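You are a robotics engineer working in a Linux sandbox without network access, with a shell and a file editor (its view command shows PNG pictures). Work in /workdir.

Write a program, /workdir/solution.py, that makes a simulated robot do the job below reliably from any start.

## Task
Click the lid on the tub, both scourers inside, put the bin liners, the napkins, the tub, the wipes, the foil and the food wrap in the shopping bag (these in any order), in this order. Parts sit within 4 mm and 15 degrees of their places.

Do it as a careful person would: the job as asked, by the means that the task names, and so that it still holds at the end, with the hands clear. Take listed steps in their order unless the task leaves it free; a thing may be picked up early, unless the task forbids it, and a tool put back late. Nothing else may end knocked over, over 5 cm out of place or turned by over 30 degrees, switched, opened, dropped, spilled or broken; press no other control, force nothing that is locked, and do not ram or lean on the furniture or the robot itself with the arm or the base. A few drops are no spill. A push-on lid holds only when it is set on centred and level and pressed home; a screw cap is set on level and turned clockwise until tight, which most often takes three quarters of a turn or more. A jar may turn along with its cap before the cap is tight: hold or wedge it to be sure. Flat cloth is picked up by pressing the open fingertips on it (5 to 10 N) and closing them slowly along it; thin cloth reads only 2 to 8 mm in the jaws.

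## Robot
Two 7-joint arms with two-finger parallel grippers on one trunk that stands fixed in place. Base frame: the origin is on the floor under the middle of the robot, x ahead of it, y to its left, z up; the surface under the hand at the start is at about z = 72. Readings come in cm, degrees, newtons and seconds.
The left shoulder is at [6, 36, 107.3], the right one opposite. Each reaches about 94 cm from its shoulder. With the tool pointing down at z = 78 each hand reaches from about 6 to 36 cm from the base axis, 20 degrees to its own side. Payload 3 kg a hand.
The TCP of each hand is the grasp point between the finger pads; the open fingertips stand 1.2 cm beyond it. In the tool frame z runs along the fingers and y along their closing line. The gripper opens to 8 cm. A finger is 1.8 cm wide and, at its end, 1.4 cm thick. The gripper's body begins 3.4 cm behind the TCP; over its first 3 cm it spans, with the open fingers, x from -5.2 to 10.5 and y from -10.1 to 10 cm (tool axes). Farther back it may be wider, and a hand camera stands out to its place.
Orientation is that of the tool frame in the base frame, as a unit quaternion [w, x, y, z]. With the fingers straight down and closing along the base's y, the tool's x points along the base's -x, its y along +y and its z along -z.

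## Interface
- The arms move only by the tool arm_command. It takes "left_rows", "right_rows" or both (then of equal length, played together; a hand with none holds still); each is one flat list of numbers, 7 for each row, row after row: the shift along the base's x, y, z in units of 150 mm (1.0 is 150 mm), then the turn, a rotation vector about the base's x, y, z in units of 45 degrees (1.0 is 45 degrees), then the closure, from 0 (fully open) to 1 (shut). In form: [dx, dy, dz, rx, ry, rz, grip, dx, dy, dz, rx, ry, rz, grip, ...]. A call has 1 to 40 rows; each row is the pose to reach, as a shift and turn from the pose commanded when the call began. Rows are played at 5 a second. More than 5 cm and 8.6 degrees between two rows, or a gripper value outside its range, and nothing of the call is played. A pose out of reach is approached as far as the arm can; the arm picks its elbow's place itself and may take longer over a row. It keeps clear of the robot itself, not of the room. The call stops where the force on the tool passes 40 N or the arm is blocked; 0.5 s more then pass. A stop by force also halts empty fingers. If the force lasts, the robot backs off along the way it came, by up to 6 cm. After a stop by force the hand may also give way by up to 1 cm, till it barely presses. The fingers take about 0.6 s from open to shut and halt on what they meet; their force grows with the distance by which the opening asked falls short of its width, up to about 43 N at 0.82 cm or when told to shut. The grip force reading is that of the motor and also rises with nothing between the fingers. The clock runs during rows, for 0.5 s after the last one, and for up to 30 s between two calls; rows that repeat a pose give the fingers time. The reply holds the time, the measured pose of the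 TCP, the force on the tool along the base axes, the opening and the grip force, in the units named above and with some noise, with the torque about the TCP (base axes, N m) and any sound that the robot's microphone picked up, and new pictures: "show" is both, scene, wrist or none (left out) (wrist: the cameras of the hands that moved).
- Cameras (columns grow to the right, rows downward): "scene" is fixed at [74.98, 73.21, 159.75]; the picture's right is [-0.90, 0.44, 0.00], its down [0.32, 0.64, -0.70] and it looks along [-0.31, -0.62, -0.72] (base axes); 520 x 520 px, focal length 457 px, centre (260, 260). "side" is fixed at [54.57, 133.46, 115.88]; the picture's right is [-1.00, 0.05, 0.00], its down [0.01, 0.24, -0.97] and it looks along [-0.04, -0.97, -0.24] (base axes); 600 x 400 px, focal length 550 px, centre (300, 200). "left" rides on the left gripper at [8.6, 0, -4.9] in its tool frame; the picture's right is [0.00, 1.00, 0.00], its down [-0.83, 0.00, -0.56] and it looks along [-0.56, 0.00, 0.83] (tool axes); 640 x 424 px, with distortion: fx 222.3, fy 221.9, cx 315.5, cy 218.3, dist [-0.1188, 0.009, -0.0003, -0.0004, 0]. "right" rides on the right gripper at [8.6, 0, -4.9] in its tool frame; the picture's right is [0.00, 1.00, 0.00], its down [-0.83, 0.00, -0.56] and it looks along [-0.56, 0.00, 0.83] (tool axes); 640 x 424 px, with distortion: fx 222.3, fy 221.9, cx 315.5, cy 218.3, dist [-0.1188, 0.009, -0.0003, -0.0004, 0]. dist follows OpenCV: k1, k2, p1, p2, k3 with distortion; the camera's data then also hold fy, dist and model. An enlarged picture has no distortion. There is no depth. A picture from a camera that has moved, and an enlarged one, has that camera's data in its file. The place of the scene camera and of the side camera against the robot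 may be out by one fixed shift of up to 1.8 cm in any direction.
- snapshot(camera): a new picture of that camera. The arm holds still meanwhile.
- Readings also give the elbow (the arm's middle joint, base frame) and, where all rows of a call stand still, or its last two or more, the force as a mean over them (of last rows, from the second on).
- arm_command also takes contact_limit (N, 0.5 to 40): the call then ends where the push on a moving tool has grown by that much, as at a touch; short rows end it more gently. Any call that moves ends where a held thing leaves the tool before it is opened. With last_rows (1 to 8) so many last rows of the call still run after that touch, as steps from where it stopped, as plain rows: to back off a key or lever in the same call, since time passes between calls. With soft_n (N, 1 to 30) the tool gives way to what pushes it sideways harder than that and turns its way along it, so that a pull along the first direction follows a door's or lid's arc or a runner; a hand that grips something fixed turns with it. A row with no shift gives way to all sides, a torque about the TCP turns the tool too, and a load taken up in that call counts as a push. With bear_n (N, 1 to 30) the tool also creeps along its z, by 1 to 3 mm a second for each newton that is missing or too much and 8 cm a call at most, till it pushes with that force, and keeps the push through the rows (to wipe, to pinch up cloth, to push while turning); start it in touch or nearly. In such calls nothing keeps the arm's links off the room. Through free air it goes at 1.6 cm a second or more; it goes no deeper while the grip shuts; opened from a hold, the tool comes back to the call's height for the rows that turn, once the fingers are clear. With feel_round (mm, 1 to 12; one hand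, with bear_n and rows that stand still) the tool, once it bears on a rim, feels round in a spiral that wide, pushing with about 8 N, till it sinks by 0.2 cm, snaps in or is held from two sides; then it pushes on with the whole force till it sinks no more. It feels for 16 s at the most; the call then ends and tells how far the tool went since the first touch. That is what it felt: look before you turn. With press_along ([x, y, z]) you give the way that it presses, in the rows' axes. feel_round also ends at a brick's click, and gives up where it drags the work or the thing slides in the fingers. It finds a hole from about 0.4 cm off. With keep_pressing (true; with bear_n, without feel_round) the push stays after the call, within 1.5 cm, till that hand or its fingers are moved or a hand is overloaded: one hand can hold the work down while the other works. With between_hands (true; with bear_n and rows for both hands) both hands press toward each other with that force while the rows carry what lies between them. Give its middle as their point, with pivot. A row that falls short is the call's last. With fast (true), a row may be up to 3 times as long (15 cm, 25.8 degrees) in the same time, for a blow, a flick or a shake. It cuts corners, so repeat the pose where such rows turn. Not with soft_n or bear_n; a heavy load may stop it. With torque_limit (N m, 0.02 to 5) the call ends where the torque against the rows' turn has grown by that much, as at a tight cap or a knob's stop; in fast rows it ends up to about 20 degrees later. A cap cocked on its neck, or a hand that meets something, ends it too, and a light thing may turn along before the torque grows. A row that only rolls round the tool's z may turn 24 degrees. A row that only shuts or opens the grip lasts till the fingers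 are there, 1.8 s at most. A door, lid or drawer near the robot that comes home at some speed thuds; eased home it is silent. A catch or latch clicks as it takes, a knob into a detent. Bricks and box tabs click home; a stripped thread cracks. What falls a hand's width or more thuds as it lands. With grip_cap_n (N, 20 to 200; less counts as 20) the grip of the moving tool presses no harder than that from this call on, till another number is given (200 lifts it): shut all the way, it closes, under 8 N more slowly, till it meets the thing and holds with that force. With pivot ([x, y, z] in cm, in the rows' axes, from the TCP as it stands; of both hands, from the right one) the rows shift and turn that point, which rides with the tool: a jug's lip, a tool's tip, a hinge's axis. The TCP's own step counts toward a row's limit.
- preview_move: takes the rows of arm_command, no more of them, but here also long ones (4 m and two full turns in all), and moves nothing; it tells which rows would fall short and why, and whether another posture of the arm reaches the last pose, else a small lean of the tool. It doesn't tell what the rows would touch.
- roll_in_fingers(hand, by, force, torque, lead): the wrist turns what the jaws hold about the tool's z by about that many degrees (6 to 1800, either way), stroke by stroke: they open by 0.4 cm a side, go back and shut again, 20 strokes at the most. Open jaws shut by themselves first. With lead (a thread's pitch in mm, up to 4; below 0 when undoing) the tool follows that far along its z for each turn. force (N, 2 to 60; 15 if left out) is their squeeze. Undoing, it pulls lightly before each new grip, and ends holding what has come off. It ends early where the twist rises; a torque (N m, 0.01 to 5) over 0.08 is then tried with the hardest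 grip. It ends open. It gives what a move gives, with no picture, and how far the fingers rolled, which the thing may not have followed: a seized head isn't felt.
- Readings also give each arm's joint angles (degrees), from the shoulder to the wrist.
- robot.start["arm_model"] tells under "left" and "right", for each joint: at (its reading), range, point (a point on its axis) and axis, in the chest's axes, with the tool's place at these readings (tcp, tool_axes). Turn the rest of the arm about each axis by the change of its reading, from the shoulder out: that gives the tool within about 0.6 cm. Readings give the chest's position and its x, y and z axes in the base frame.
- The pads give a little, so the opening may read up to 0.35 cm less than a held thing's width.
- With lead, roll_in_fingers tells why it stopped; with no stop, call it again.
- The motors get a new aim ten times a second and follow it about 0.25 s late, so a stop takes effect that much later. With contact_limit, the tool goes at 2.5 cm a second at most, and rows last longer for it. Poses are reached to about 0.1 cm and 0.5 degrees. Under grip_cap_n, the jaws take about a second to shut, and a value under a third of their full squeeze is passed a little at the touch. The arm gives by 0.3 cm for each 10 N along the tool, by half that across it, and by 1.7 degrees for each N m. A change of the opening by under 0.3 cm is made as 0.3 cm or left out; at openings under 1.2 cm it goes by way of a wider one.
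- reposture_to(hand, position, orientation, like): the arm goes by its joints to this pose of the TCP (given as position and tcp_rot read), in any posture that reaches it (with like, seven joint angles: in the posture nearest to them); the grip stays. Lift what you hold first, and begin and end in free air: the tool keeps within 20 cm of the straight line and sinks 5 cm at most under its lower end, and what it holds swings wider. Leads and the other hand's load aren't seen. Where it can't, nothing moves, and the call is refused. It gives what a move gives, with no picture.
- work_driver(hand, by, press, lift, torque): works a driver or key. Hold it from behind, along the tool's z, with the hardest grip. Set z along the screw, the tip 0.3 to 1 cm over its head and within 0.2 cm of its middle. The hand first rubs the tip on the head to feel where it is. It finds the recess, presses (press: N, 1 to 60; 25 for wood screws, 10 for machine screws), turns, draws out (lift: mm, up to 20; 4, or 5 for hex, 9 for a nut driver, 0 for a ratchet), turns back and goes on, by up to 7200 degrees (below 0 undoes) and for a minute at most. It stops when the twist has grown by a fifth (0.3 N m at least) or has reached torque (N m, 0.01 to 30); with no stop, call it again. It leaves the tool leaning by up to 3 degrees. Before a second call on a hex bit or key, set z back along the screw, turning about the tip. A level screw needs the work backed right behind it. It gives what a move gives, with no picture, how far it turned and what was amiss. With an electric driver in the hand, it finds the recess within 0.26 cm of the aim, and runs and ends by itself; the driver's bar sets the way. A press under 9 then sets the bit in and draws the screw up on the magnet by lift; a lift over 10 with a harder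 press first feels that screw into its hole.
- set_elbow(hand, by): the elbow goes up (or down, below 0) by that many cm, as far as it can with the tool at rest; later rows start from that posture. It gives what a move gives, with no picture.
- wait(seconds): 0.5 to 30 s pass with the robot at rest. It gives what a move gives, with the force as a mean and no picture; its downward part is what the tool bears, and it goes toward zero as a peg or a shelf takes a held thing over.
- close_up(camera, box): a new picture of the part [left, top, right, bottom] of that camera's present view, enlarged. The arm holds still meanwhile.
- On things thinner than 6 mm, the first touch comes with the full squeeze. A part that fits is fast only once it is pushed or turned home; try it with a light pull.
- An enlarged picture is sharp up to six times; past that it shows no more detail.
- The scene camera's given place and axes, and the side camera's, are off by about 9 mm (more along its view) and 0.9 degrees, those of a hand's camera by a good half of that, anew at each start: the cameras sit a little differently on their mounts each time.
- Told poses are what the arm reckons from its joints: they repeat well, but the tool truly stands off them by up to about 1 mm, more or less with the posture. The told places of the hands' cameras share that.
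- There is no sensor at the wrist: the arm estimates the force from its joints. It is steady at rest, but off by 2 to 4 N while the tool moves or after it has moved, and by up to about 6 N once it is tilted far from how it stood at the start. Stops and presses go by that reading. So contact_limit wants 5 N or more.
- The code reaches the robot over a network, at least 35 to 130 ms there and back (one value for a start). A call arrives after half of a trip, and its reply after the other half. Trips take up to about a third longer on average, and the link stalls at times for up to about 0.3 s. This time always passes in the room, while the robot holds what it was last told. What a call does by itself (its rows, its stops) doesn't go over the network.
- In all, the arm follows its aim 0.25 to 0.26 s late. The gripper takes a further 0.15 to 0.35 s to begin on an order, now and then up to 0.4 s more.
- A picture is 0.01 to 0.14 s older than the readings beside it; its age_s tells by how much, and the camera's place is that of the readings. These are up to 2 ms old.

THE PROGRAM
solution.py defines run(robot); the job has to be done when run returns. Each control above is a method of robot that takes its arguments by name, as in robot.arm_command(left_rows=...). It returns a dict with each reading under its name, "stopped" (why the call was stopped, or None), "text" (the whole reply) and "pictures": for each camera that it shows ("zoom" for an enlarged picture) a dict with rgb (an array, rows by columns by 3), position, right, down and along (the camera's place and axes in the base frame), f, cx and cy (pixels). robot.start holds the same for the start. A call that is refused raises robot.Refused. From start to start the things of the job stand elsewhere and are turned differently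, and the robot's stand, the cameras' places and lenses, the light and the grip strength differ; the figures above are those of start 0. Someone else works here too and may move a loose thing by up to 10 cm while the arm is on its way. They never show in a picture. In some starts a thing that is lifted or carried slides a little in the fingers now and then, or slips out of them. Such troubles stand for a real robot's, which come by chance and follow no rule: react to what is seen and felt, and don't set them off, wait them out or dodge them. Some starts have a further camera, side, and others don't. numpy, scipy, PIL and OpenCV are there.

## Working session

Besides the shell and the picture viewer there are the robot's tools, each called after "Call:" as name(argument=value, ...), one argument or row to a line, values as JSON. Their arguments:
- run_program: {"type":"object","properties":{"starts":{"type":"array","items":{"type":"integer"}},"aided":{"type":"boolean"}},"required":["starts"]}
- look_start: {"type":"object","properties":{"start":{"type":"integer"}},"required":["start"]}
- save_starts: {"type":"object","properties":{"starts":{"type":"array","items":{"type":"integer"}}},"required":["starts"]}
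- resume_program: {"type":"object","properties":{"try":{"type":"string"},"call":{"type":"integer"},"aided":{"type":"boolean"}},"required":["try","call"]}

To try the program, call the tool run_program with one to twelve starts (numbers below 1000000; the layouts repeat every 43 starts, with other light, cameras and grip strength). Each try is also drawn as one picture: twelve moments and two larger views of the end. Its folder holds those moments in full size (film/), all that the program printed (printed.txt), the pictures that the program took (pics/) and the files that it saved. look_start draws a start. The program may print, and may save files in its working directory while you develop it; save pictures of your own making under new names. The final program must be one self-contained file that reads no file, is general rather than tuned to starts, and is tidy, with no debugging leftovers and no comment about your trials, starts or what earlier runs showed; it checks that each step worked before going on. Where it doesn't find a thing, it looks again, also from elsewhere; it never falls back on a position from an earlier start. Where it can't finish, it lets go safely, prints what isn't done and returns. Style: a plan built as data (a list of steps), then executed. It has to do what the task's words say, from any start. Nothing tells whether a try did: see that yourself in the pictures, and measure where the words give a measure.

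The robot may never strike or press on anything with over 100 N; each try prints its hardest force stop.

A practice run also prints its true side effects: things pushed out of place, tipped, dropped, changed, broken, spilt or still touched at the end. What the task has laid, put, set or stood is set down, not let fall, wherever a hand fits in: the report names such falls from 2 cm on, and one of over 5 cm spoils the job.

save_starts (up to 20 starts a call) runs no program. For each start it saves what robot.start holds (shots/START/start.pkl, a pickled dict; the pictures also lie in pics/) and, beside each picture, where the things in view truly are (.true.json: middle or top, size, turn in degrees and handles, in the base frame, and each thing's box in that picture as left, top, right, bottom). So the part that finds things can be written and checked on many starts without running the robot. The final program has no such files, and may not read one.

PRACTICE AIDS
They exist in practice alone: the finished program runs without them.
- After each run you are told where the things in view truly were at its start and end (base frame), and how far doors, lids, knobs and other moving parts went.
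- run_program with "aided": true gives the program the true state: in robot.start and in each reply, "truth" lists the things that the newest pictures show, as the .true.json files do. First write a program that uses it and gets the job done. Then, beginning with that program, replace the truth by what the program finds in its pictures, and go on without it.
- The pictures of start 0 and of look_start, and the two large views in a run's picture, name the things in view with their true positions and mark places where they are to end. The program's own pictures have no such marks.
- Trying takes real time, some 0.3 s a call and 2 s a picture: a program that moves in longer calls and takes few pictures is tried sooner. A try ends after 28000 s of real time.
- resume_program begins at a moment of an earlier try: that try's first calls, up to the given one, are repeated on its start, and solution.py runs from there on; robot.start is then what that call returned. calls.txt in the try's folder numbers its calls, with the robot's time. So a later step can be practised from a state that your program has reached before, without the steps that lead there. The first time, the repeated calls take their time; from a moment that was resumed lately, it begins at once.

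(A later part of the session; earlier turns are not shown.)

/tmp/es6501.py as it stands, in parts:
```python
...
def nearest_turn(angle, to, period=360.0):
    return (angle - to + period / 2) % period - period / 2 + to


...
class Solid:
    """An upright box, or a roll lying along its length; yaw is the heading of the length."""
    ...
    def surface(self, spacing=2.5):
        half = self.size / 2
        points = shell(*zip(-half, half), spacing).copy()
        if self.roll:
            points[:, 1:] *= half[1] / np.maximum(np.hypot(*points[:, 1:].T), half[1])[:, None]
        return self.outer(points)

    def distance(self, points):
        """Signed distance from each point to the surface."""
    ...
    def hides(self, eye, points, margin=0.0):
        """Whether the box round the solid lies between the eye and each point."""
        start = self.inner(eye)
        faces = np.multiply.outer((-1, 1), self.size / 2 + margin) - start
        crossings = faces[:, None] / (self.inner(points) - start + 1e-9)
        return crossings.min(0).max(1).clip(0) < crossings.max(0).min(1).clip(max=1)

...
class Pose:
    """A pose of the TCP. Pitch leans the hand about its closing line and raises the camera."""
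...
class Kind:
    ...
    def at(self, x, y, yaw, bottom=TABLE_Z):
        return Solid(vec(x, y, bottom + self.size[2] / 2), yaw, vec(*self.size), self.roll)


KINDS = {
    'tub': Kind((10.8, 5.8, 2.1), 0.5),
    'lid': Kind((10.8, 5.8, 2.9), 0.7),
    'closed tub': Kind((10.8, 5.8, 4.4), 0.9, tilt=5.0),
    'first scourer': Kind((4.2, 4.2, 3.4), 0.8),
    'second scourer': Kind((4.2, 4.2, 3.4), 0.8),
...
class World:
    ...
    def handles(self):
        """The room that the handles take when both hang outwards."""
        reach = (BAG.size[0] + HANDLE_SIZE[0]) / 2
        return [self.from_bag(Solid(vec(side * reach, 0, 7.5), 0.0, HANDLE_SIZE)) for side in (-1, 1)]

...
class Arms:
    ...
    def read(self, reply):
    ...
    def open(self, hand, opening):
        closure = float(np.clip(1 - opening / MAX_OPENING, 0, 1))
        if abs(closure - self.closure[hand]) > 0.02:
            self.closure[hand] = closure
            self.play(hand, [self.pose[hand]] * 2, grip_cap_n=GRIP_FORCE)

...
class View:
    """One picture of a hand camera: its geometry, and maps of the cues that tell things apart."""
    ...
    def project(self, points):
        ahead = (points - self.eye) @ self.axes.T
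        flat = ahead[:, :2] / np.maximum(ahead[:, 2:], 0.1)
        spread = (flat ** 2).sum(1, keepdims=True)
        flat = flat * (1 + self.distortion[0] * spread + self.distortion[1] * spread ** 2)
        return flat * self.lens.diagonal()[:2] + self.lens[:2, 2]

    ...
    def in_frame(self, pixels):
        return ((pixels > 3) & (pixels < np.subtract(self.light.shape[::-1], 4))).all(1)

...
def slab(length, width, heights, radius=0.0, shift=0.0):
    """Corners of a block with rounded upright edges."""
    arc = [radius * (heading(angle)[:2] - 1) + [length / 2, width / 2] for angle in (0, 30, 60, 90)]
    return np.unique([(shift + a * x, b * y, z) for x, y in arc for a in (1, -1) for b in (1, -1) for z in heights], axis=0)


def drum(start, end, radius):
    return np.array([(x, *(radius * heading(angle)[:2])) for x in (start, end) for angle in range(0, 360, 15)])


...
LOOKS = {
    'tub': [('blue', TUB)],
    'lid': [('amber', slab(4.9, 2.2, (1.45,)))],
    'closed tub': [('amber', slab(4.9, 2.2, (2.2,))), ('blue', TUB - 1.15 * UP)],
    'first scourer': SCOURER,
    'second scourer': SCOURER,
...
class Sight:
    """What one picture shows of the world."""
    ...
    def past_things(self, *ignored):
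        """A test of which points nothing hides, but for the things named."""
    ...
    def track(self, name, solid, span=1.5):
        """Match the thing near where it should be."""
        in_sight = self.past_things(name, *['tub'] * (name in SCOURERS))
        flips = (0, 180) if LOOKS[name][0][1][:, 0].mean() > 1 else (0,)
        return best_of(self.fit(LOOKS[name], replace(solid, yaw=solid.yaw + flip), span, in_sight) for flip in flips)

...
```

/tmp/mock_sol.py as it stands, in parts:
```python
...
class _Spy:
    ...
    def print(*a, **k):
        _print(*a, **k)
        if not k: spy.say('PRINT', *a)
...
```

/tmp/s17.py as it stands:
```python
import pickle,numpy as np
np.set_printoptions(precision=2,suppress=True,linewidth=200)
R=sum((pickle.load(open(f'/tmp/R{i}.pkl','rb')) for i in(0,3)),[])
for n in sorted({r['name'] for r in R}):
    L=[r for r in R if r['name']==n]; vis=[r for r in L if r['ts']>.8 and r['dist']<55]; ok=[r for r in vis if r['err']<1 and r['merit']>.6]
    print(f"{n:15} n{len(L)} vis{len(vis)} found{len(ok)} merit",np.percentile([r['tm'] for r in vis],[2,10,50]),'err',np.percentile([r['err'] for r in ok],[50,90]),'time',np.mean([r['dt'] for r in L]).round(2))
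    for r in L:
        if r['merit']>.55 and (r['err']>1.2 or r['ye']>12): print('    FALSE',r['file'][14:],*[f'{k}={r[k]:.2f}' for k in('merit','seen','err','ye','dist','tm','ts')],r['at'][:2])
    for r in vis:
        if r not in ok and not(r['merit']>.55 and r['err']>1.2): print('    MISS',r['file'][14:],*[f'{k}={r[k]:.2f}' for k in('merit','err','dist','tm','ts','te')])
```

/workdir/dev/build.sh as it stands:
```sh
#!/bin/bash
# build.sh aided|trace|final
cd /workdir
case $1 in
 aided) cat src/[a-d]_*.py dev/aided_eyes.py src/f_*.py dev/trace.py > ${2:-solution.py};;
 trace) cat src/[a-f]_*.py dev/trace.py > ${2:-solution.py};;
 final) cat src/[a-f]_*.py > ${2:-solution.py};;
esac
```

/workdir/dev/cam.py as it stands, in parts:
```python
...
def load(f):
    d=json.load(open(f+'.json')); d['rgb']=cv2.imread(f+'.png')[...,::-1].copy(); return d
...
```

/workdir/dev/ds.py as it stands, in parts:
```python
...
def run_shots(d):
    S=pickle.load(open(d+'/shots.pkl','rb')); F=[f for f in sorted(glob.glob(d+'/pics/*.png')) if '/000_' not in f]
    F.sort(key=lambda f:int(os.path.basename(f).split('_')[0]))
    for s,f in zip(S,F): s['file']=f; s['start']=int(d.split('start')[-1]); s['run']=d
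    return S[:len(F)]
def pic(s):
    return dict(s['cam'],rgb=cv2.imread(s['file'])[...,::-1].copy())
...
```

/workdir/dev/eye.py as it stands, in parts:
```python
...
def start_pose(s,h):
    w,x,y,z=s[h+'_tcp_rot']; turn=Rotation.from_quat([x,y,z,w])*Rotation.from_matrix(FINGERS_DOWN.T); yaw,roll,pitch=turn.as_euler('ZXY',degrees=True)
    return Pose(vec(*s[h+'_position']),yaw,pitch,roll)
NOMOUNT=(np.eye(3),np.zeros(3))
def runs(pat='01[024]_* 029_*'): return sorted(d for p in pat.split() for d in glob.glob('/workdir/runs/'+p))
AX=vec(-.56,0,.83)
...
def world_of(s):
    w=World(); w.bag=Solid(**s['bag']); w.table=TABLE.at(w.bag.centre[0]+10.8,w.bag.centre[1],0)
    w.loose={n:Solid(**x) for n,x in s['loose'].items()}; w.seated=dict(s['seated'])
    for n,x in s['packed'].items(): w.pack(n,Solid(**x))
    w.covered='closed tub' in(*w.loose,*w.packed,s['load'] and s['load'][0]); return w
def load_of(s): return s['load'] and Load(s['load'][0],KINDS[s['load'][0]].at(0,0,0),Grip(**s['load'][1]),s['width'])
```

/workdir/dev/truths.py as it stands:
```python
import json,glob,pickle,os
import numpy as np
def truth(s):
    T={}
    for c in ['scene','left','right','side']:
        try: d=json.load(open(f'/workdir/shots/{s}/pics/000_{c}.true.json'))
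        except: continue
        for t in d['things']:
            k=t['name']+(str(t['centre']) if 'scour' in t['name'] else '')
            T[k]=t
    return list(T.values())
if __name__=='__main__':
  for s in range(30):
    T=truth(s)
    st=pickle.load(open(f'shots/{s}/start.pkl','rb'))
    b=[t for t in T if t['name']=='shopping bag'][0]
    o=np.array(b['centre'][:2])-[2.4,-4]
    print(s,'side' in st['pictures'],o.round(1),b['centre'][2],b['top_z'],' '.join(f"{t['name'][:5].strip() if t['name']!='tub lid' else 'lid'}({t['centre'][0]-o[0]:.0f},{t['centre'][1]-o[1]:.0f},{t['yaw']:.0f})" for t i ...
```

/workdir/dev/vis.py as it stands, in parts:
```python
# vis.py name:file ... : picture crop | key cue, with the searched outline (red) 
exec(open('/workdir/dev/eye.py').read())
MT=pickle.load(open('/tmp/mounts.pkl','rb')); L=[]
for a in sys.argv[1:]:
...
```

View /workdir/start0/pics/000_scene.png

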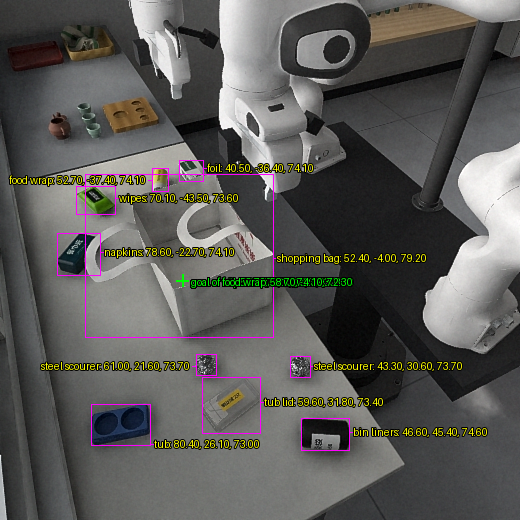

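```bash
cd /workdir; export OMP_NUM_THREADS=1; cat dev/ds.py; (python /tmp/s16.py 0 & python /tmp/s16.py 3; wait; python /tmp/s17.py) 2>&1 | cut -c1-170
```

```text
# dataset of wrist pictures with truth
import glob,pickle,json,os,cv2,numpy as np,sys
sys.path.insert(0,'/workdir/dev')
from truths import truth
def run_shots(d):
    S=pickle.load(open(d+'/shots.pkl','rb')); F=[f for f in sorted(glob.glob(d+'/pics/*.png')) if '/000_' not in f]
    F.sort(key=lambda f:int(os.path.basename(f).split('_')[0]))
    for s,f in zip(S,F): s['file']=f; s['start']=int(d.split('start')[-1]); s['run']=d
    return S[:len(F)]
def pic(s):
    return dict(s['cam'],rgb=cv2.imread(s['file'])[...,::-1].copy())
def start(n): return pickle.load(open(f'/workdir/shots/{n}/start.pkl','rb'))
bin liners      n142 vis40 found33 merit [0.36 0.67 0.8 ] err [0.24 0.44] time 0.22
    FALSE 010_start0/pics/004_left.png merit=0.88 seen=1.00 err=0.33 ye=89.72 dist=45.93 tm=0.39 ts=1.00 [46.29 45.51]
    FALSE 010_start10/pics/128_left.png merit=0.82 seen=0.95 err=1.47 ye=25.47 dist=41.09 tm=0.77 ts=0.68 [62.01 76.15]
    FALSE 010_start27/pics/044_left.png merit=0.80 seen=0.50 err=1.93 ye=78.69 dist=29.13 tm=0.72 ts=0.38 [ 78.07 -12.43]
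    FALSE 010_start3/pics/142_left.png merit=0.88 seen=1.00 err=0.44 ye=89.98 dist=49.87 tm=0.27 ts=1.00 [71.23  6.27]
    FALSE 010_start8/pics/044_left.png merit=0.68 seen=0.23 err=4.30 ye=69.99 dist=20.12 tm=0.69 ts=0.23 [61.96 36.87]
    FALSE 012_start1/pics/146_left.png merit=0.63 seen=0.28 err=1.81 ye=33.27 dist=18.29 tm=0.66 ts=0.28 [55.03 20.79]
    FALSE 012_start3/pics/064_left.png merit=0.76 seen=1.00 err=0.51 ye=79.98 dist=31.78 tm=0.56 ts=1.00 [71.12  6.67]
    FALSE 012_start4/pics/080_left.png merit=0.61 seen=1.00 err=2.83 ye=51.84 dist=45.84 tm=0.73 ts=1.00 [91.37 32.08]
    FALSE 012_start4/pics/120_left.png merit=0.75 seen=0.57 err=2.77 ye=50.54 dist=44.95 tm=0.71 ts=0.55 [88.46 33.43]
    FALSE 012_start6/pics/014_left.png merit=0.65 seen=0.57 err=2.57 ye=76.44 dist=53.92 tm=0.69 ts=0.42 [78.85 13.85]
    FALSE 012_start6/pics/126_left.png merit=0.74 seen=0.53 err=2.35 ye=62.71 dist=34.10 tm=0.72 ts=0.53 [79.98 18.58]
    FALSE 012_start8/pics/044_left.png merit=0.65 seen=0.22 err=0.93 ye=15.04 dist=20.13 tm=0.67 ts=0.20 [63.13 41.53]
    FALSE 014_start2/pics/064_left.png merit=0.70 seen=1.00 err=1.59 ye=3.50 dist=31.54 tm=0.62 ts=1.00 [87.46 20.16]
    FALSE 014_start4/pics/018_left.png merit=0.59 seen=0.77 err=4.07 ye=70.15 dist=50.28 tm=0.78 ts=0.62 [92.58 32.43]
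    FALSE 029_start12/pics/045_left.png merit=0.70 seen=0.22 err=3.86 ye=76.30 dist=43.22 tm=0.42 ts=0.57 [77.41 16.06]
    FALSE 029_start12/pics/135_left.png merit=0.63 seen=0.38 err=2.43 ye=50.41 dist=25.90 tm=0.52 ts=0.67 [79.81 16.14]
    FALSE 029_start2/pics/016_left.png merit=0.74 seen=0.40 err=1.63 ye=11.09 dist=60.44 tm=0.75 ts=0.42 [87.73 20.64]
    FALSE 012_start1/pics/119_left.png merit=0.64 seen=0.28 err=1.74 ye=31.15 dist=19.86 tm=0.64 ts=0.22 [54.94 20.88]
    FALSE 012_start3/pics/009_right.png merit=0.67 seen=1.00 err=0.28 ye=87.73 dist=68.26 tm=0.47 ts=1.00 [71.44  6.73]
    FALSE 012_start4/pics/018_left.png merit=0.61 seen=0.78 err=4.14 ye=70.68 dist=50.30 tm=0.78 ts=0.63 [92.67 32.41]
    FALSE 012_start4/pics/094_left.png merit=0.75 seen=0.58 err=1.79 ye=6.28 dist=43.95 tm=0.75 ts=0.57 [87.52 31.84]
    FALSE 012_start4/pics/130_left.png merit=0.67 seen=0.55 err=3.04 ye=63.30 dist=45.76 tm=0.74 ts=0.63 [86.22 32.14]
    FALSE 012_start6/pics/101_left.png merit=0.73 seen=0.73 err=1.99 ye=59.68 dist=33.46 tm=0.74 ts=0.50 [80.23 18.04]
    FALSE 012_start6/pics/144_left.png merit=0.76 seen=0.85 err=2.44 ye=7.18 dist=34.80 tm=0.76 ts=0.85 [77.47 18.21]
    FALSE 014_start14/pics/124_left.png merit=0.63 seen=0.33 err=3.58 ye=55.98 dist=31.82 tm=0.55 ts=0.42 [46.92 25.94]
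    FALSE 014_start2/pics/091_left.png merit=0.74 seen=0.85 err=1.61 ye=1.22 dist=32.33 tm=0.74 ts=0.85 [87.47 20.23]
    FALSE 014_start4/pics/043_left.png merit=0.65 seen=0.73 err=2.47 ye=72.45 dist=29.73 tm=0.71 ts=0.92 [90.37 32.69]
    FALSE 014_start8/pics/068_left.png merit=0.57 seen=0.20 err=4.81 ye=66.12 dist=35.34 tm=0.37 ts=0.18 [58.89 40.92]
    FALSE 014_start9/pics/010_right.png merit=0.67 seen=0.23 err=3.08 ye=71.86 dist=92.37 tm=0.00 ts=0.00 [64.01 52.27]
    FALSE 029_start2/pics/043_left.png merit=0.76 seen=0.83 err=1.41 ye=0.52 dist=34.20 tm=0.76 ts=0.82 [87.61 20.08]
    MISS 014_start14/pics/018_left.png merit=0.47 err=1.90 dist=29.98 tm=0.68 ts=1.00 te=0.26
closed tub      n89 vis19 found1 merit [0.28 0.3  0.37] err [0.24 0.24] time 0.06
    MISS 010_start0/pics/456_left.png merit=0.35 err=0.31 dist=51.00 tm=0.35 ts=1.00 te=0.24
    MISS 010_start1/pics/304_right.png merit=0.34 err=0.46 dist=14.99 tm=0.34 ts=1.00 te=0.45
    MISS 010_start10/pics/128_left.png merit=0.39 err=0.09 dist=15.69 tm=0.29 ts=1.00 te=0.61
    MISS 010_start17/pics/159_right.png merit=0.50 err=0.33 dist=52.96 tm=0.50 ts=0.84 te=0.32
    MISS 010_start27/pics/128_left.png merit=0.46 err=0.16 dist=16.50 tm=0.46 ts=1.00 te=0.17
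    MISS 010_start3/pics/213_left.png merit=0.38 err=0.33 dist=43.47 tm=0.37 ts=1.00 te=0.28
    MISS 014_start1/pics/245_right.png merit=0.34 err=0.13 dist=30.59 tm=0.33 ts=1.00 te=0.12
    MISS 014_start14/pics/349_left.png merit=0.27 err=0.07 dist=30.53 tm=0.27 ts=1.00 te=0.03
    MISS 014_start9/pics/227_left.png merit=0.60 err=0.18 dist=27.40 tm=0.60 ts=1.00 te=0.18
    MISS 029_start12/pics/135_left.png merit=0.31 err=0.85 dist=14.60 tm=0.30 ts=1.00 te=0.83
    MISS 010_start0/pics/490_left.png merit=0.39 err=0.29 dist=51.00 tm=0.39 ts=1.00 te=0.26
    MISS 010_start14/pics/233_left.png merit=0.58 err=0.29 dist=51.28 tm=0.57 ts=0.82 te=0.32
    MISS 014_start1/pics/103_left.png merit=0.31 err=0.66 dist=15.12 tm=0.31 ts=1.00 te=0.67
    MISS 014_start17/pics/288_right.png merit=0.43 err=0.12 dist=15.12 tm=0.42 ts=1.00 te=0.12
    MISS 014_start2/pics/091_left.png merit=0.31 err=0.75 dist=14.98 tm=0.31 ts=1.00 te=0.72
    MISS 014_start8/pics/237_right.png merit=0.39 err=0.26 dist=15.83 tm=0.38 ts=1.00 te=0.24
    MISS 029_start11/pics/125_left.png merit=0.55 err=0.08 dist=53.99 tm=0.55 ts=0.94 te=0.09
    MISS 029_start8/pics/252_right.png merit=0.36 err=0.11 dist=15.85 tm=0.36 ts=1.00 te=0.13
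first scourer   n27 vis19 found19 merit [0.68 0.72 0.84] err [0.13 0.35] time 0.09
foil            n160 vis20 found19 merit [0.79 0.81 0.91] err [0.17 0.33] time 0.07
    FALSE 014_start14/pics/104_left.png merit=0.57 seen=0.17 err=3.22 ye=7.45 dist=77.75 tm=0.00 ts=0.00 [ 41.46 -37.67]
    FALSE 014_start2/pics/164_right.png merit=0.61 seen=0.30 err=16.75 ye=5.41 dist=38.78 tm=0.63 ts=0.26 [49.31 -9.65]
    FALSE 010_start0/pics/109_left.png merit=0.82 seen=0.81 err=1.22 ye=4.27 dist=59.21 tm=0.82 ts=0.82 [ 41.41 -35.59]
    FALSE 010_start14/pics/076_left.png merit=0.72 seen=0.58 err=26.53 ye=0.77 dist=63.41 tm=0.59 ts=0.57 [ 39.27 -14.24]
    FALSE 014_start4/pics/141_right.png merit=0.92 seen=0.70 err=16.59 ye=0.81 dist=18.25 tm=0.92 ts=0.93 [ 51.47 -17.32]
food wrap       n121 vis18 found18 merit [0.7  0.71 0.85] err [0.15 0.46] time 0.09
    FALSE 014_start14/pics/209_left.png merit=0.79 seen=0.68 err=3.26 ye=0.94 dist=58.75 tm=0.65 ts=0.77 [ 50.96 -40.96]
lid             n69 vis42 found40 merit [0.6  0.74 0.93] err [0.16 0.29] time 0.09
    FALSE 010_start14/pics/154_right.png merit=0.68 seen=0.43 err=0.66 ye=64.37 dist=77.15 tm=0.66 ts=0.47 [68.25 24.52]
    MISS 010_start14/pics/118_right.png merit=0.57 err=0.28 dist=37.77 tm=0.54 ts=1.00 te=0.39
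    MISS 010_start14/pics/076_left.png merit=0.00 err=99.00 dist=38.23 tm=0.61 ts=1.00 te=0.35
napkins         n236 vis64 found42 merit [0.37 0.45 0.65] err [0.22 0.44] time 0.17
    FALSE 014_start2/pics/164_right.png merit=0.62 seen=0.53 err=4.32 ye=0.93 dist=46.94 tm=0.46 ts=0.82 [ 82.82 -19.16]
    FALSE 010_start0/pics/490_left.png merit=0.55 seen=1.00 err=1.23 ye=2.91 dist=71.96 tm=0.55 ts=1.00 [ 78.3  -21.51]
    FALSE 010_start1/pics/430_right.png merit=0.63 seen=1.00 err=1.91 ye=23.72 dist=69.51 tm=0.58 ts=1.00 [ 60.56 -33.22]
    FALSE 010_start14/pics/233_left.png merit=0.58 seen=0.60 err=1.80 ye=2.62 dist=53.68 tm=0.57 ts=0.72 [ 70.57 -22.07]
    FALSE 029_start12/pics/176_right.png merit=0.57 seen=0.42 err=1.31 ye=2.34 dist=50.96 tm=0.57 ts=0.43 [ 83.99 -23.66]
    MISS 010_start27/pics/044_left.png merit=0.52 err=2.44 dist=52.59 tm=0.50 ts=1.00 te=1.69
    MISS 010_start27/pics/128_left.png merit=0.46 err=4.23 dist=51.86 tm=0.37 ts=1.00 te=0.63
    MISS 010_start27/pics/277_right.png merit=0.56 err=0.14 dist=20.87 tm=0.56 ts=1.00 te=0.16
    MISS 010_start27/pics/367_right.png merit=0.44 err=0.24 dist=19.95 tm=0.44 ts=0.83 te=0.24
    MISS 012_start1/pics/046_left.png merit=0.45 err=2.92 dist=51.30 tm=0.43 ts=1.00 te=0.34
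    MISS 014_start8/pics/140_left.png merit=0.54 err=0.73 dist=42.65 tm=0.54 ts=1.00 te=0.66
    MISS 029_start2/pics/183_right.png merit=0.46 err=0.12 dist=33.70 tm=0.45 ts=1.00 te=0.02
    MISS 029_start2/pics/269_left.png merit=0.46 err=0.35 dist=45.76 tm=0.45 ts=1.00 te=0.31
    MISS 029_start5/pics/198_right.png merit=0.48 err=0.49 dist=49.11 tm=0.48 ts=1.00 te=0.44
    MISS 029_start8/pics/148_left.png merit=0.54 err=0.79 dist=42.57 tm=0.54 ts=1.00 te=0.81
    MISS 010_start10/pics/150_left.png merit=0.54 err=0.12 dist=38.13 tm=0.54 ts=1.00 te=0.10
    MISS 010_start10/pics/225_left.png merit=0.57 err=0.21 dist=49.48 tm=0.56 ts=1.00 te=0.11
    MISS 010_start27/pics/069_left.png merit=0.48 err=3.88 dist=52.92 tm=0.36 ts=1.00 te=0.83
    MISS 010_start27/pics/151_right.png merit=0.51 err=0.23 dist=48.59 tm=0.51 ts=1.00 te=0.30
    MISS 010_start3/pics/225_left.png merit=0.57 err=0.87 dist=39.08 tm=0.56 ts=1.00 te=0.64
    MISS 010_start3/pics/443_right.png merit=0.51 err=0.58 dist=15.44 tm=0.51 ts=1.00 te=0.51
    MISS 010_start3/pics/498_right.png merit=0.40 err=0.15 dist=14.47 tm=0.39 ts=1.00 te=0.16
    MISS 010_start3/pics/559_right.png merit=0.46 err=0.06 dist=14.53 tm=0.44 ts=1.00 te=0.09
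    MISS 014_start9/pics/328_right.png merit=0.60 err=0.06 dist=19.06 tm=0.59 ts=0.83 te=0.04
    MISS 029_start2/pics/296_left.png merit=0.56 err=0.15 dist=48.40 tm=0.56 ts=1.00 te=0.17
    MISS 029_start5/pics/357_right.png merit=0.58 err=0.77 dist=51.72 tm=0.60 ts=1.00 te=0.73
second scourer  n49 vis29 found28 merit [0.57 0.66 0.82] err [0.17 0.45] time 0.09
    MISS 010_start14/pics/055_left.png merit=0.54 err=0.97 dist=43.06 tm=0.49 ts=1.00 te=0.84
tub             n93 vis43 found43 merit [0.86 0.88 0.92] err [0.14 0.28] time 0.23
    FALSE 010_start14/pics/076_left.png merit=0.56 seen=0.30 err=3.65 ye=84.91 dist=46.85 tm=0.81 ts=0.52 [78.3  10.36]
wipes           n261 vis82 found81 merit [0.61 0.73 0.9 ] err [0.24 0.43] time 0.12
    FALSE 010_start0/pics/004_left.png merit=0.84 seen=0.57 err=1.20 ye=0.10 dist=86.28 tm=0.83 ts=0.55 [ 69.83 -42.33]
    FALSE 010_start27/pics/044_left.png merit=0.69 seen=0.28 err=7.17 ye=69.10 dist=74.19 tm=0.72 ts=0.28 [ 60.02 -58.87]
    FALSE 010_start1/pics/074_left.png merit=0.79 seen=0.43 err=2.11 ye=10.68 dist=68.50 tm=0.77 ts=0.38 [ 54.43 -54.69]
    FALSE 010_start3/pics/225_left.png merit=0.87 seen=0.70 err=2.01 ye=8.86 dist=64.25 tm=0.86 ts=0.63 [ 69.  -49.8]
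    FALSE 014_start17/pics/028_left.png merit=0.59 seen=0.60 err=3.15 ye=79.54 dist=84.52 tm=0.50 ts=0.93 [ 53.25 -87.83]
    FALSE 014_start17/pics/105_left.png merit=0.71 seen=0.35 err=3.34 ye=1.81 dist=90.26 tm=0.69 ts=0.37 [ 57.05 -84.52]
    MISS 029_start5/pics/284_right.png merit=0.54 err=0.80 dist=43.46 tm=0.54 ts=1.00 te=0.67
```

```bash
cd /workdir; export OMP_NUM_THREADS=1; python dev/vis.py bin:012_4:080 bin:012_6:144 bin:014_2:064 bin:014_14:018 bin:012_6:101 bin:014_4:043 napk:010_3:443 napk:010_3:498 napk:010_27:277 napk:029_2:183 napk:010_27:044 napk:012_1:046
```

```text
(no output)
```

View /tmp/a.png

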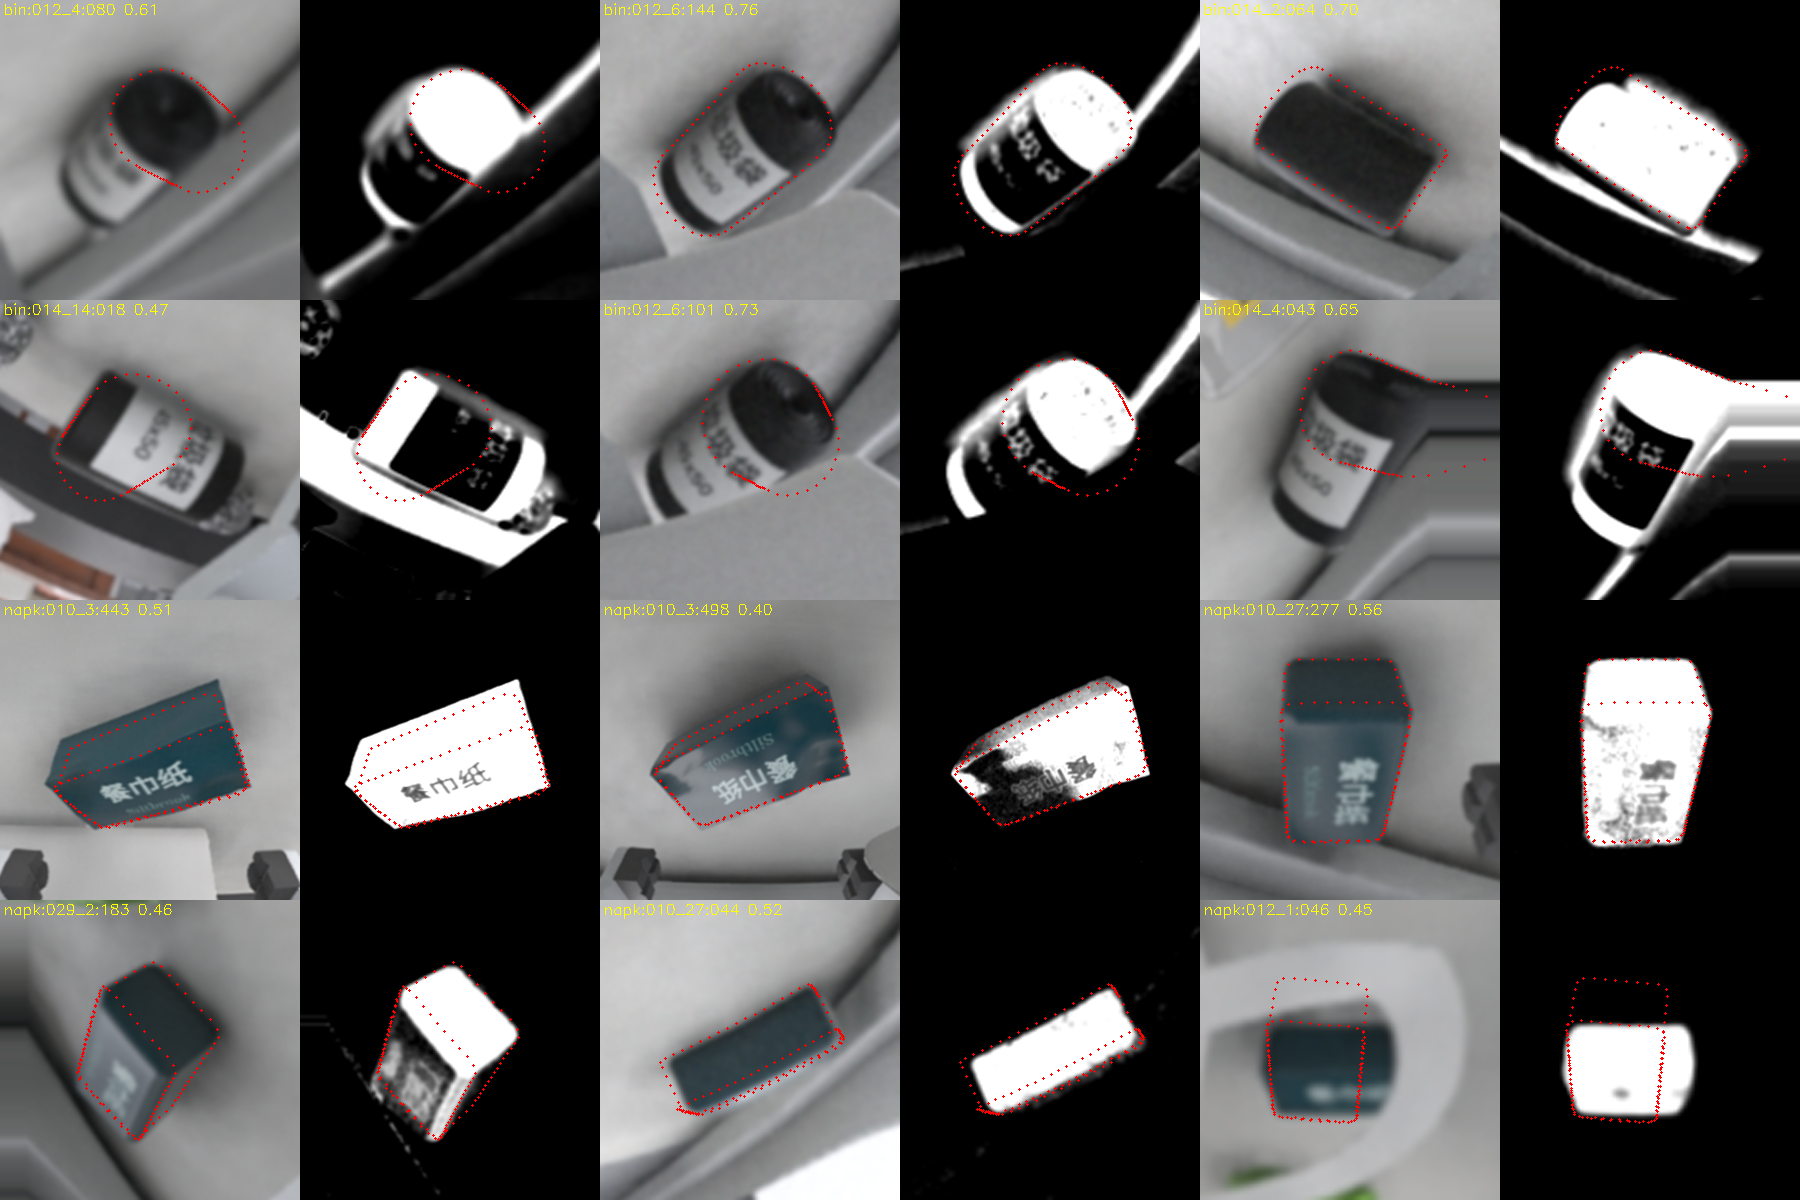

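```bash
cd /workdir; export OMP_NUM_THREADS=1; cat > dev/cases.py <<'E'
exec(open('/workdir/dev/eye.py').read())
MT=pickle.load(open('/tmp/mounts.pkl','rb'))
def cases(name,stride=3,maxd=55,minel=35,pat='01[024]_* 029_*',off=0):
    out=[]
    for s in [s for d in runs(pat) for s in run_shots(d) if s['bag'] and s['truth']][off::stride]:
        if s['load'] and s['load'][0]==name or name not in s['loose']: continue
        key={'second scourer':'first scourer','closed tub':'tub'}.get(name,name); old=Solid(**s['loose'][name])
        cand=[so for n,so in map(true_solid,s['truth']) if n==key and abs(so.bottom-72)<.3]
        if not cand: continue
        so=min(cand,key=lambda so:np.linalg.norm(so.centre-old.centre)); so=KINDS[name].at(*so.centre[:2],so.yaw)
        if name=='bin liners' and abs(nearest_turn(so.yaw-old.yaw,0,180))>60: so=replace(so,yaw=so.yaw+90)
        d=s['cam']['position']-so.centre; dist=np.linalg.norm(d)
        if dist>maxd or d[2]/dist<np.sin(np.radians(minel)): continue
        w=world_of(s); v=View(pic(s),Pose(**s['pose']),MT[s['start'],s['hand']]); S=Sight(v,w,s['width'],load_of(s))
        P=so.surface(); vis=(v.in_frame(v.project(P))&S.past_things(name)(P)&~np.any([h.hides(v.eye,P) for h in w.handles() if h.distance(v.eye)>0]+[P[:,0]*0>1],axis=0)).mean()
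        if vis>.85: w.loose.pop(name); out.append((s,S,so,dist))
    return out
def ev(C,name,parts,tag=''):
    LOOKS[name]=parts; R=[]
    for s,S,so,dist in C:
        m=S.track(name,so); R.append((m.merit,np.linalg.norm((m.solid.centre-so.centre)[:2]),abs(nearest_turn(m.solid.yaw-so.yaw,0,180)),dist))
    R=np.array(R); N=R[R[:,3]<22]
    print(f'{tag:40} n{len(R)}/{len(N)} merit',np.percentile(R[:,0],[0,10,50]),'err',np.percentile(R[:,1],[50,90,100]),'near',np.percentile(N[:,1],[50,90,100]),'yaw',np.percentile(R[:,2],[50,90]),flush=True)
    return R
E
cat > /tmp/t1.py <<'E'
exec(open('/workdir/dev/cases.py').read())
C=cases('napkins',4)
ev(C,'napkins',LOOKS['napkins'],'old')
def hull(L,W,top,bot,c,r): return np.vstack([slab(L,W,(top-c,bot+c),r),slab(L-2*c,W-2*c,(top,bot),r)])
for a in [(11,5.6,2.1,-2.1,0.01,0),(11,5.6,2.1,-2.1,.4,.3),(11,5.6,2.1,-2.1,.8,.3),(11,5.6,1.7,-2.1,.3,.3),(10.8,5.4,2.1,-2.1,.3,.3),(11.2,5.8,2.1,-2.1,.6,.3)]:
    H=hull(*a); ev(C,'napkins',[('teal',H)],str(a)); ev(C,'napkins',[('teal',H),('dark',H)],' +dark')
E
cat > /tmp/t2.py <<'E'
exec(open('/workdir/dev/cases.py').read())
C=cases('bin liners',3)
n='bin liners'
ev(C,n,LOOKS[n],'old')
for r,h in((2.5,4.2),(2.6,4.25),(2.4,4.1)):
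  L=np.vstack([drum(-h,h,r-.3),drum(-h+.3,h-.3,r)])
  for cs in (('black','edge'),('dark',),('edge',),('black','dark','edge'),('dark','edge')): ev(C,n,[(c,L) for c in cs],f'{r} {cs}')
E
python /tmp/t1.py > /tmp/o1 2>&1 & python /tmp/t2.py; wait; cat /tmp/o1
```

```text
old                                      n47/11 merit [0.3  0.4  0.85] err [0.18 2.04 2.45] near [0.13 0.19 2.4 ] yaw [0.88 3.73]
2.5 ('black', 'edge')                    n47/11 merit [0.3  0.4  0.85] err [0.18 2.04 2.45] near [0.13 0.19 2.4 ] yaw [0.88 3.73]
2.5 ('dark',)                            n47/11 merit [0.3  0.38 0.82] err [0.15 1.94 2.55] near [0.15 0.16 2.46] yaw [1.05 4.81]
2.5 ('edge',)                            n47/11 merit [0.52 0.66 1.12] err [0.17 1.99 2.73] near [0.15 0.17 2.73] yaw [1.05 3.21]
2.5 ('black', 'dark', 'edge')            n47/11 merit [0.29 0.38 0.84] err [0.17 2.03 2.45] near [0.14 0.19 2.42] yaw [0.82 3.73]
2.5 ('dark', 'edge')                     n47/11 merit [0.38 0.43 0.89] err [0.15 2.01 2.52] near [0.14 0.17 2.42] yaw [1.1  5.51]
2.6 ('black', 'edge')                    n47/11 merit [0.27 0.39 0.81] err [0.19 1.98 2.66] near [0.12 0.21 2.66] yaw [0.66 5.47]
2.6 ('dark',)                            n47/11 merit [0.35 0.38 0.79] err [0.19 2.   2.63] near [0.12 0.21 2.63] yaw [1.25 4.68]
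2.6 ('edge',)                            n47/11 merit [0.52 0.71 1.09] err [0.17 1.95 2.62] near [0.12 0.22 2.62] yaw [0.96 3.88]
2.6 ('black', 'dark', 'edge')            n47/11 merit [0.31 0.38 0.79] err [0.18 2.06 2.63] near [0.12 0.21 2.63] yaw [0.95 5.29]
2.6 ('dark', 'edge')                     n47/11 merit [0.41 0.44 0.86] err [0.15 1.98 2.62] near [0.12 0.22 2.62] yaw [0.9  5.47]
2.4 ('black', 'edge')                    n47/11 merit [0.23 0.4  0.84] err [0.21 1.81 2.42] near [0.2  0.38 2.42] yaw [0.73 4.18]
2.4 ('dark',)                            n47/11 merit [0.31 0.4  0.83] err [0.2  1.84 2.76] near [0.22 0.37 2.76] yaw [0.88 4.8 ]
2.4 ('edge',)                            n47/11 merit [0.45 0.69 1.12] err [0.19 1.91 2.74] near [0.17 0.36 2.74] yaw [0.94 4.06]
2.4 ('black', 'dark', 'edge')            n47/11 merit [0.3  0.39 0.82] err [0.2  2.04 2.56] near [0.2  0.38 2.42] yaw [0.73 5.23]
2.4 ('dark', 'edge')                     n47/11 merit [0.37 0.49 0.9 ] err [0.18 1.91 2.75] near [0.19 0.36 2.75] yaw [0.91 5.24]
old                                      n66/14 merit [0.35 0.48 0.69] err [0.25 0.51 0.81] near [0.21 0.55 0.6 ] yaw [0.4  2.36]
(11, 5.6, 2.1, -2.1, 0.01, 0)            n66/14 merit [0.41 0.47 0.69] err [0.42 0.81 1.34] near [0.21 0.76 0.94] yaw [0.85 3.64]
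 +dark                                   n66/14 merit [0.35 0.47 0.63] err [0.34 0.74 1.04] near [0.26 0.88 1.04] yaw [0.61 3.89]
(11, 5.6, 2.1, -2.1, 0.4, 0.3)           n66/14 merit [0.44 0.59 0.81] err [0.24 0.52 0.78] near [0.25 0.5  0.67] yaw [0.37 2.64]
 +dark                                   n66/14 merit [0.37 0.53 0.74] err [0.23 0.51 1.1 ] near [0.23 0.57 0.84] yaw [0.37 2.94]
(11, 5.6, 2.1, -2.1, 0.8, 0.3)           n66/14 merit [0.48 0.61 0.84] err [0.25 0.53 0.86] near [0.27 0.52 0.76] yaw [0.53 2.91]
 +dark                                   n66/14 merit [0.39 0.54 0.76] err [0.26 0.52 0.86] near [0.28 0.6  0.86] yaw [0.59 2.61]
(11, 5.6, 1.7, -2.1, 0.3, 0.3)           n66/14 merit [0.5  0.63 0.81] err [0.32 0.54 1.01] near [0.31 0.54 0.85] yaw [0.58 2.59]
 +dark                                   n66/14 merit [0.4  0.55 0.75] err [0.29 0.5  0.87] near [0.31 0.57 0.87] yaw [0.43 2.61]
(10.8, 5.4, 2.1, -2.1, 0.3, 0.3)         n66/14 merit [0.48 0.64 0.84] err [0.2  0.44 0.81] near [0.15 0.45 0.56] yaw [0.56 1.76]
 +dark                                   n66/14 merit [0.38 0.56 0.79] err [0.18 0.48 0.65] near [0.18 0.46 0.65] yaw [0.38 1.41]
(11.2, 5.8, 2.1, -2.1, 0.6, 0.3)         n66/14 merit [0.45 0.55 0.73] err [0.3  0.56 1.28] near [0.32 0.53 0.75] yaw [0.52 2.68]
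 +dark                                   n66/14 merit [0.36 0.5  0.68] err [0.29 0.54 0.88] near [0.32 0.41 0.75] yaw [0.62 3.35]
```

```bash
cd /workdir; export OMP_NUM_THREADS=1; cat > /tmp/t1.py <<'E'
exec(open('/workdir/dev/cases.py').read())
C=cases('napkins',3)
def hull(L,W,top,bot,c,r): return np.vstack([slab(L,W,(top-c,bot+c),r),slab(L-2*c,W-2*c,(top,bot),r)])
for a in [(10.8,5.4,2.1,-2.1,.3,.3),(10.6,5.3,2.1,-2.1,.3,.3),(10.8,5.3,2.0,-2.0,.2,.3),(10.6,5.2,2.0,-2.0,.1,.3),(10.7,5.3,1.9,-1.9,.01,.3),(10.7,5.3,1.9,-1.9,.01,.01),(10.7,5.3,2.1,-1.8,.01,.3)]:
    H=hull(*a); ev(C,'napkins',[('teal',H)],str(a)); ev(C,'napkins',[('teal',H),('edge',H)],' +edge')
E
cat > /tmp/t2.py <<'E'
exec(open('/workdir/dev/cases.py').read())
C=cases('closed tub',1,maxd=45)
print(len(C)); L=[]
for s,S,so,dist in C[::max(1,len(C)//18)][:18]:
    v=S.view; uv=v.project(so.surface(3)); lo,hi=uv.min(0),uv.max(0); r=int((hi-lo).max()*1.3); c=(lo+hi)/2
    im=(np.clip(v.rgb*.6,0,1)**.8*255).astype(np.uint8)[...,::-1].copy()
    b=(np.log(v.rgb[...,2])-np.log(v.rgb[...,0])); b=cv2.cvtColor((np.clip(b/.4,0,1)*255).astype(np.uint8),cv2.COLOR_GRAY2BGR)
    L.append(np.hstack([cv2.resize(cv2.getRectSubPix(x,(r,r),tuple(c)),(280,280),interpolation=cv2.INTER_CUBIC) for x in(im,b)]))
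cv2.imwrite('/tmp/a.png',np.vstack([np.hstack(L[i:i+3]) for i in range(0,15,3)]))
E
python /tmp/t1.py > /tmp/o1 2>&1 & python /tmp/t2.py; wait; cat /tmp/o1
```

```text
91
(10.8, 5.4, 2.1, -2.1, 0.3, 0.3)         n83/16 merit [0.52 0.67 0.84] err [0.18 0.39 0.65] near [0.15 0.32 0.52] yaw [0.6  1.53]
 +edge                                   n83/16 merit [0.62 0.73 0.88] err [0.19 0.35 0.55] near [0.13 0.27 0.3 ] yaw [0.53 1.31]
(10.6, 5.3, 2.1, -2.1, 0.3, 0.3)         n83/16 merit [0.57 0.67 0.84] err [0.19 0.35 0.6 ] near [0.16 0.25 0.3 ] yaw [0.59 1.6 ]
 +edge                                   n83/16 merit [0.6  0.73 0.88] err [0.18 0.32 0.58] near [0.13 0.2  0.28] yaw [0.43 1.75]
(10.8, 5.3, 2.0, -2.0, 0.2, 0.3)         n83/16 merit [0.56 0.68 0.84] err [0.2  0.36 0.62] near [0.15 0.24 0.33] yaw [0.57 1.65]
 +edge                                   n83/16 merit [0.63 0.72 0.89] err [0.19 0.36 0.54] near [0.14 0.24 0.28] yaw [0.57 1.48]
(10.6, 5.2, 2.0, -2.0, 0.1, 0.3)         n83/16 merit [0.56 0.67 0.84] err [0.2  0.36 0.63] near [0.15 0.22 0.25] yaw [0.57 1.92]
 +edge                                   n83/16 merit [0.62 0.73 0.89] err [0.19 0.31 0.56] near [0.13 0.22 0.26] yaw [0.59 1.73]
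(10.7, 5.3, 1.9, -1.9, 0.01, 0.3)        n83/16 merit [0.54 0.69 0.85] err [0.19 0.34 0.57] near [0.15 0.26 0.28] yaw [0.65 1.7 ]
 +edge                                   n83/16 merit [0.61 0.73 0.89] err [0.18 0.31 0.54] near [0.13 0.22 0.26] yaw [0.59 1.77]
(10.7, 5.3, 1.9, -1.9, 0.01, 0.01)       n83/16 merit [0.5  0.69 0.82] err [0.2  0.41 0.65] near [0.16 0.43 0.5 ] yaw [0.59 2.36]
 +edge                                   n83/16 merit [0.6  0.74 0.87] err [0.21 0.37 0.54] near [0.17 0.36 0.48] yaw [0.59 1.85]
(10.7, 5.3, 2.1, -1.8, 0.01, 0.3)        n83/16 merit [0.51 0.68 0.84] err [0.19 0.36 0.6 ] near [0.17 0.24 0.41] yaw [0.73 2.05]
 +edge                                   n83/16 merit [0.59 0.73 0.88] err [0.19 0.36 0.56] near [0.14 0.24 0.47] yaw [0.6  1.69]
```

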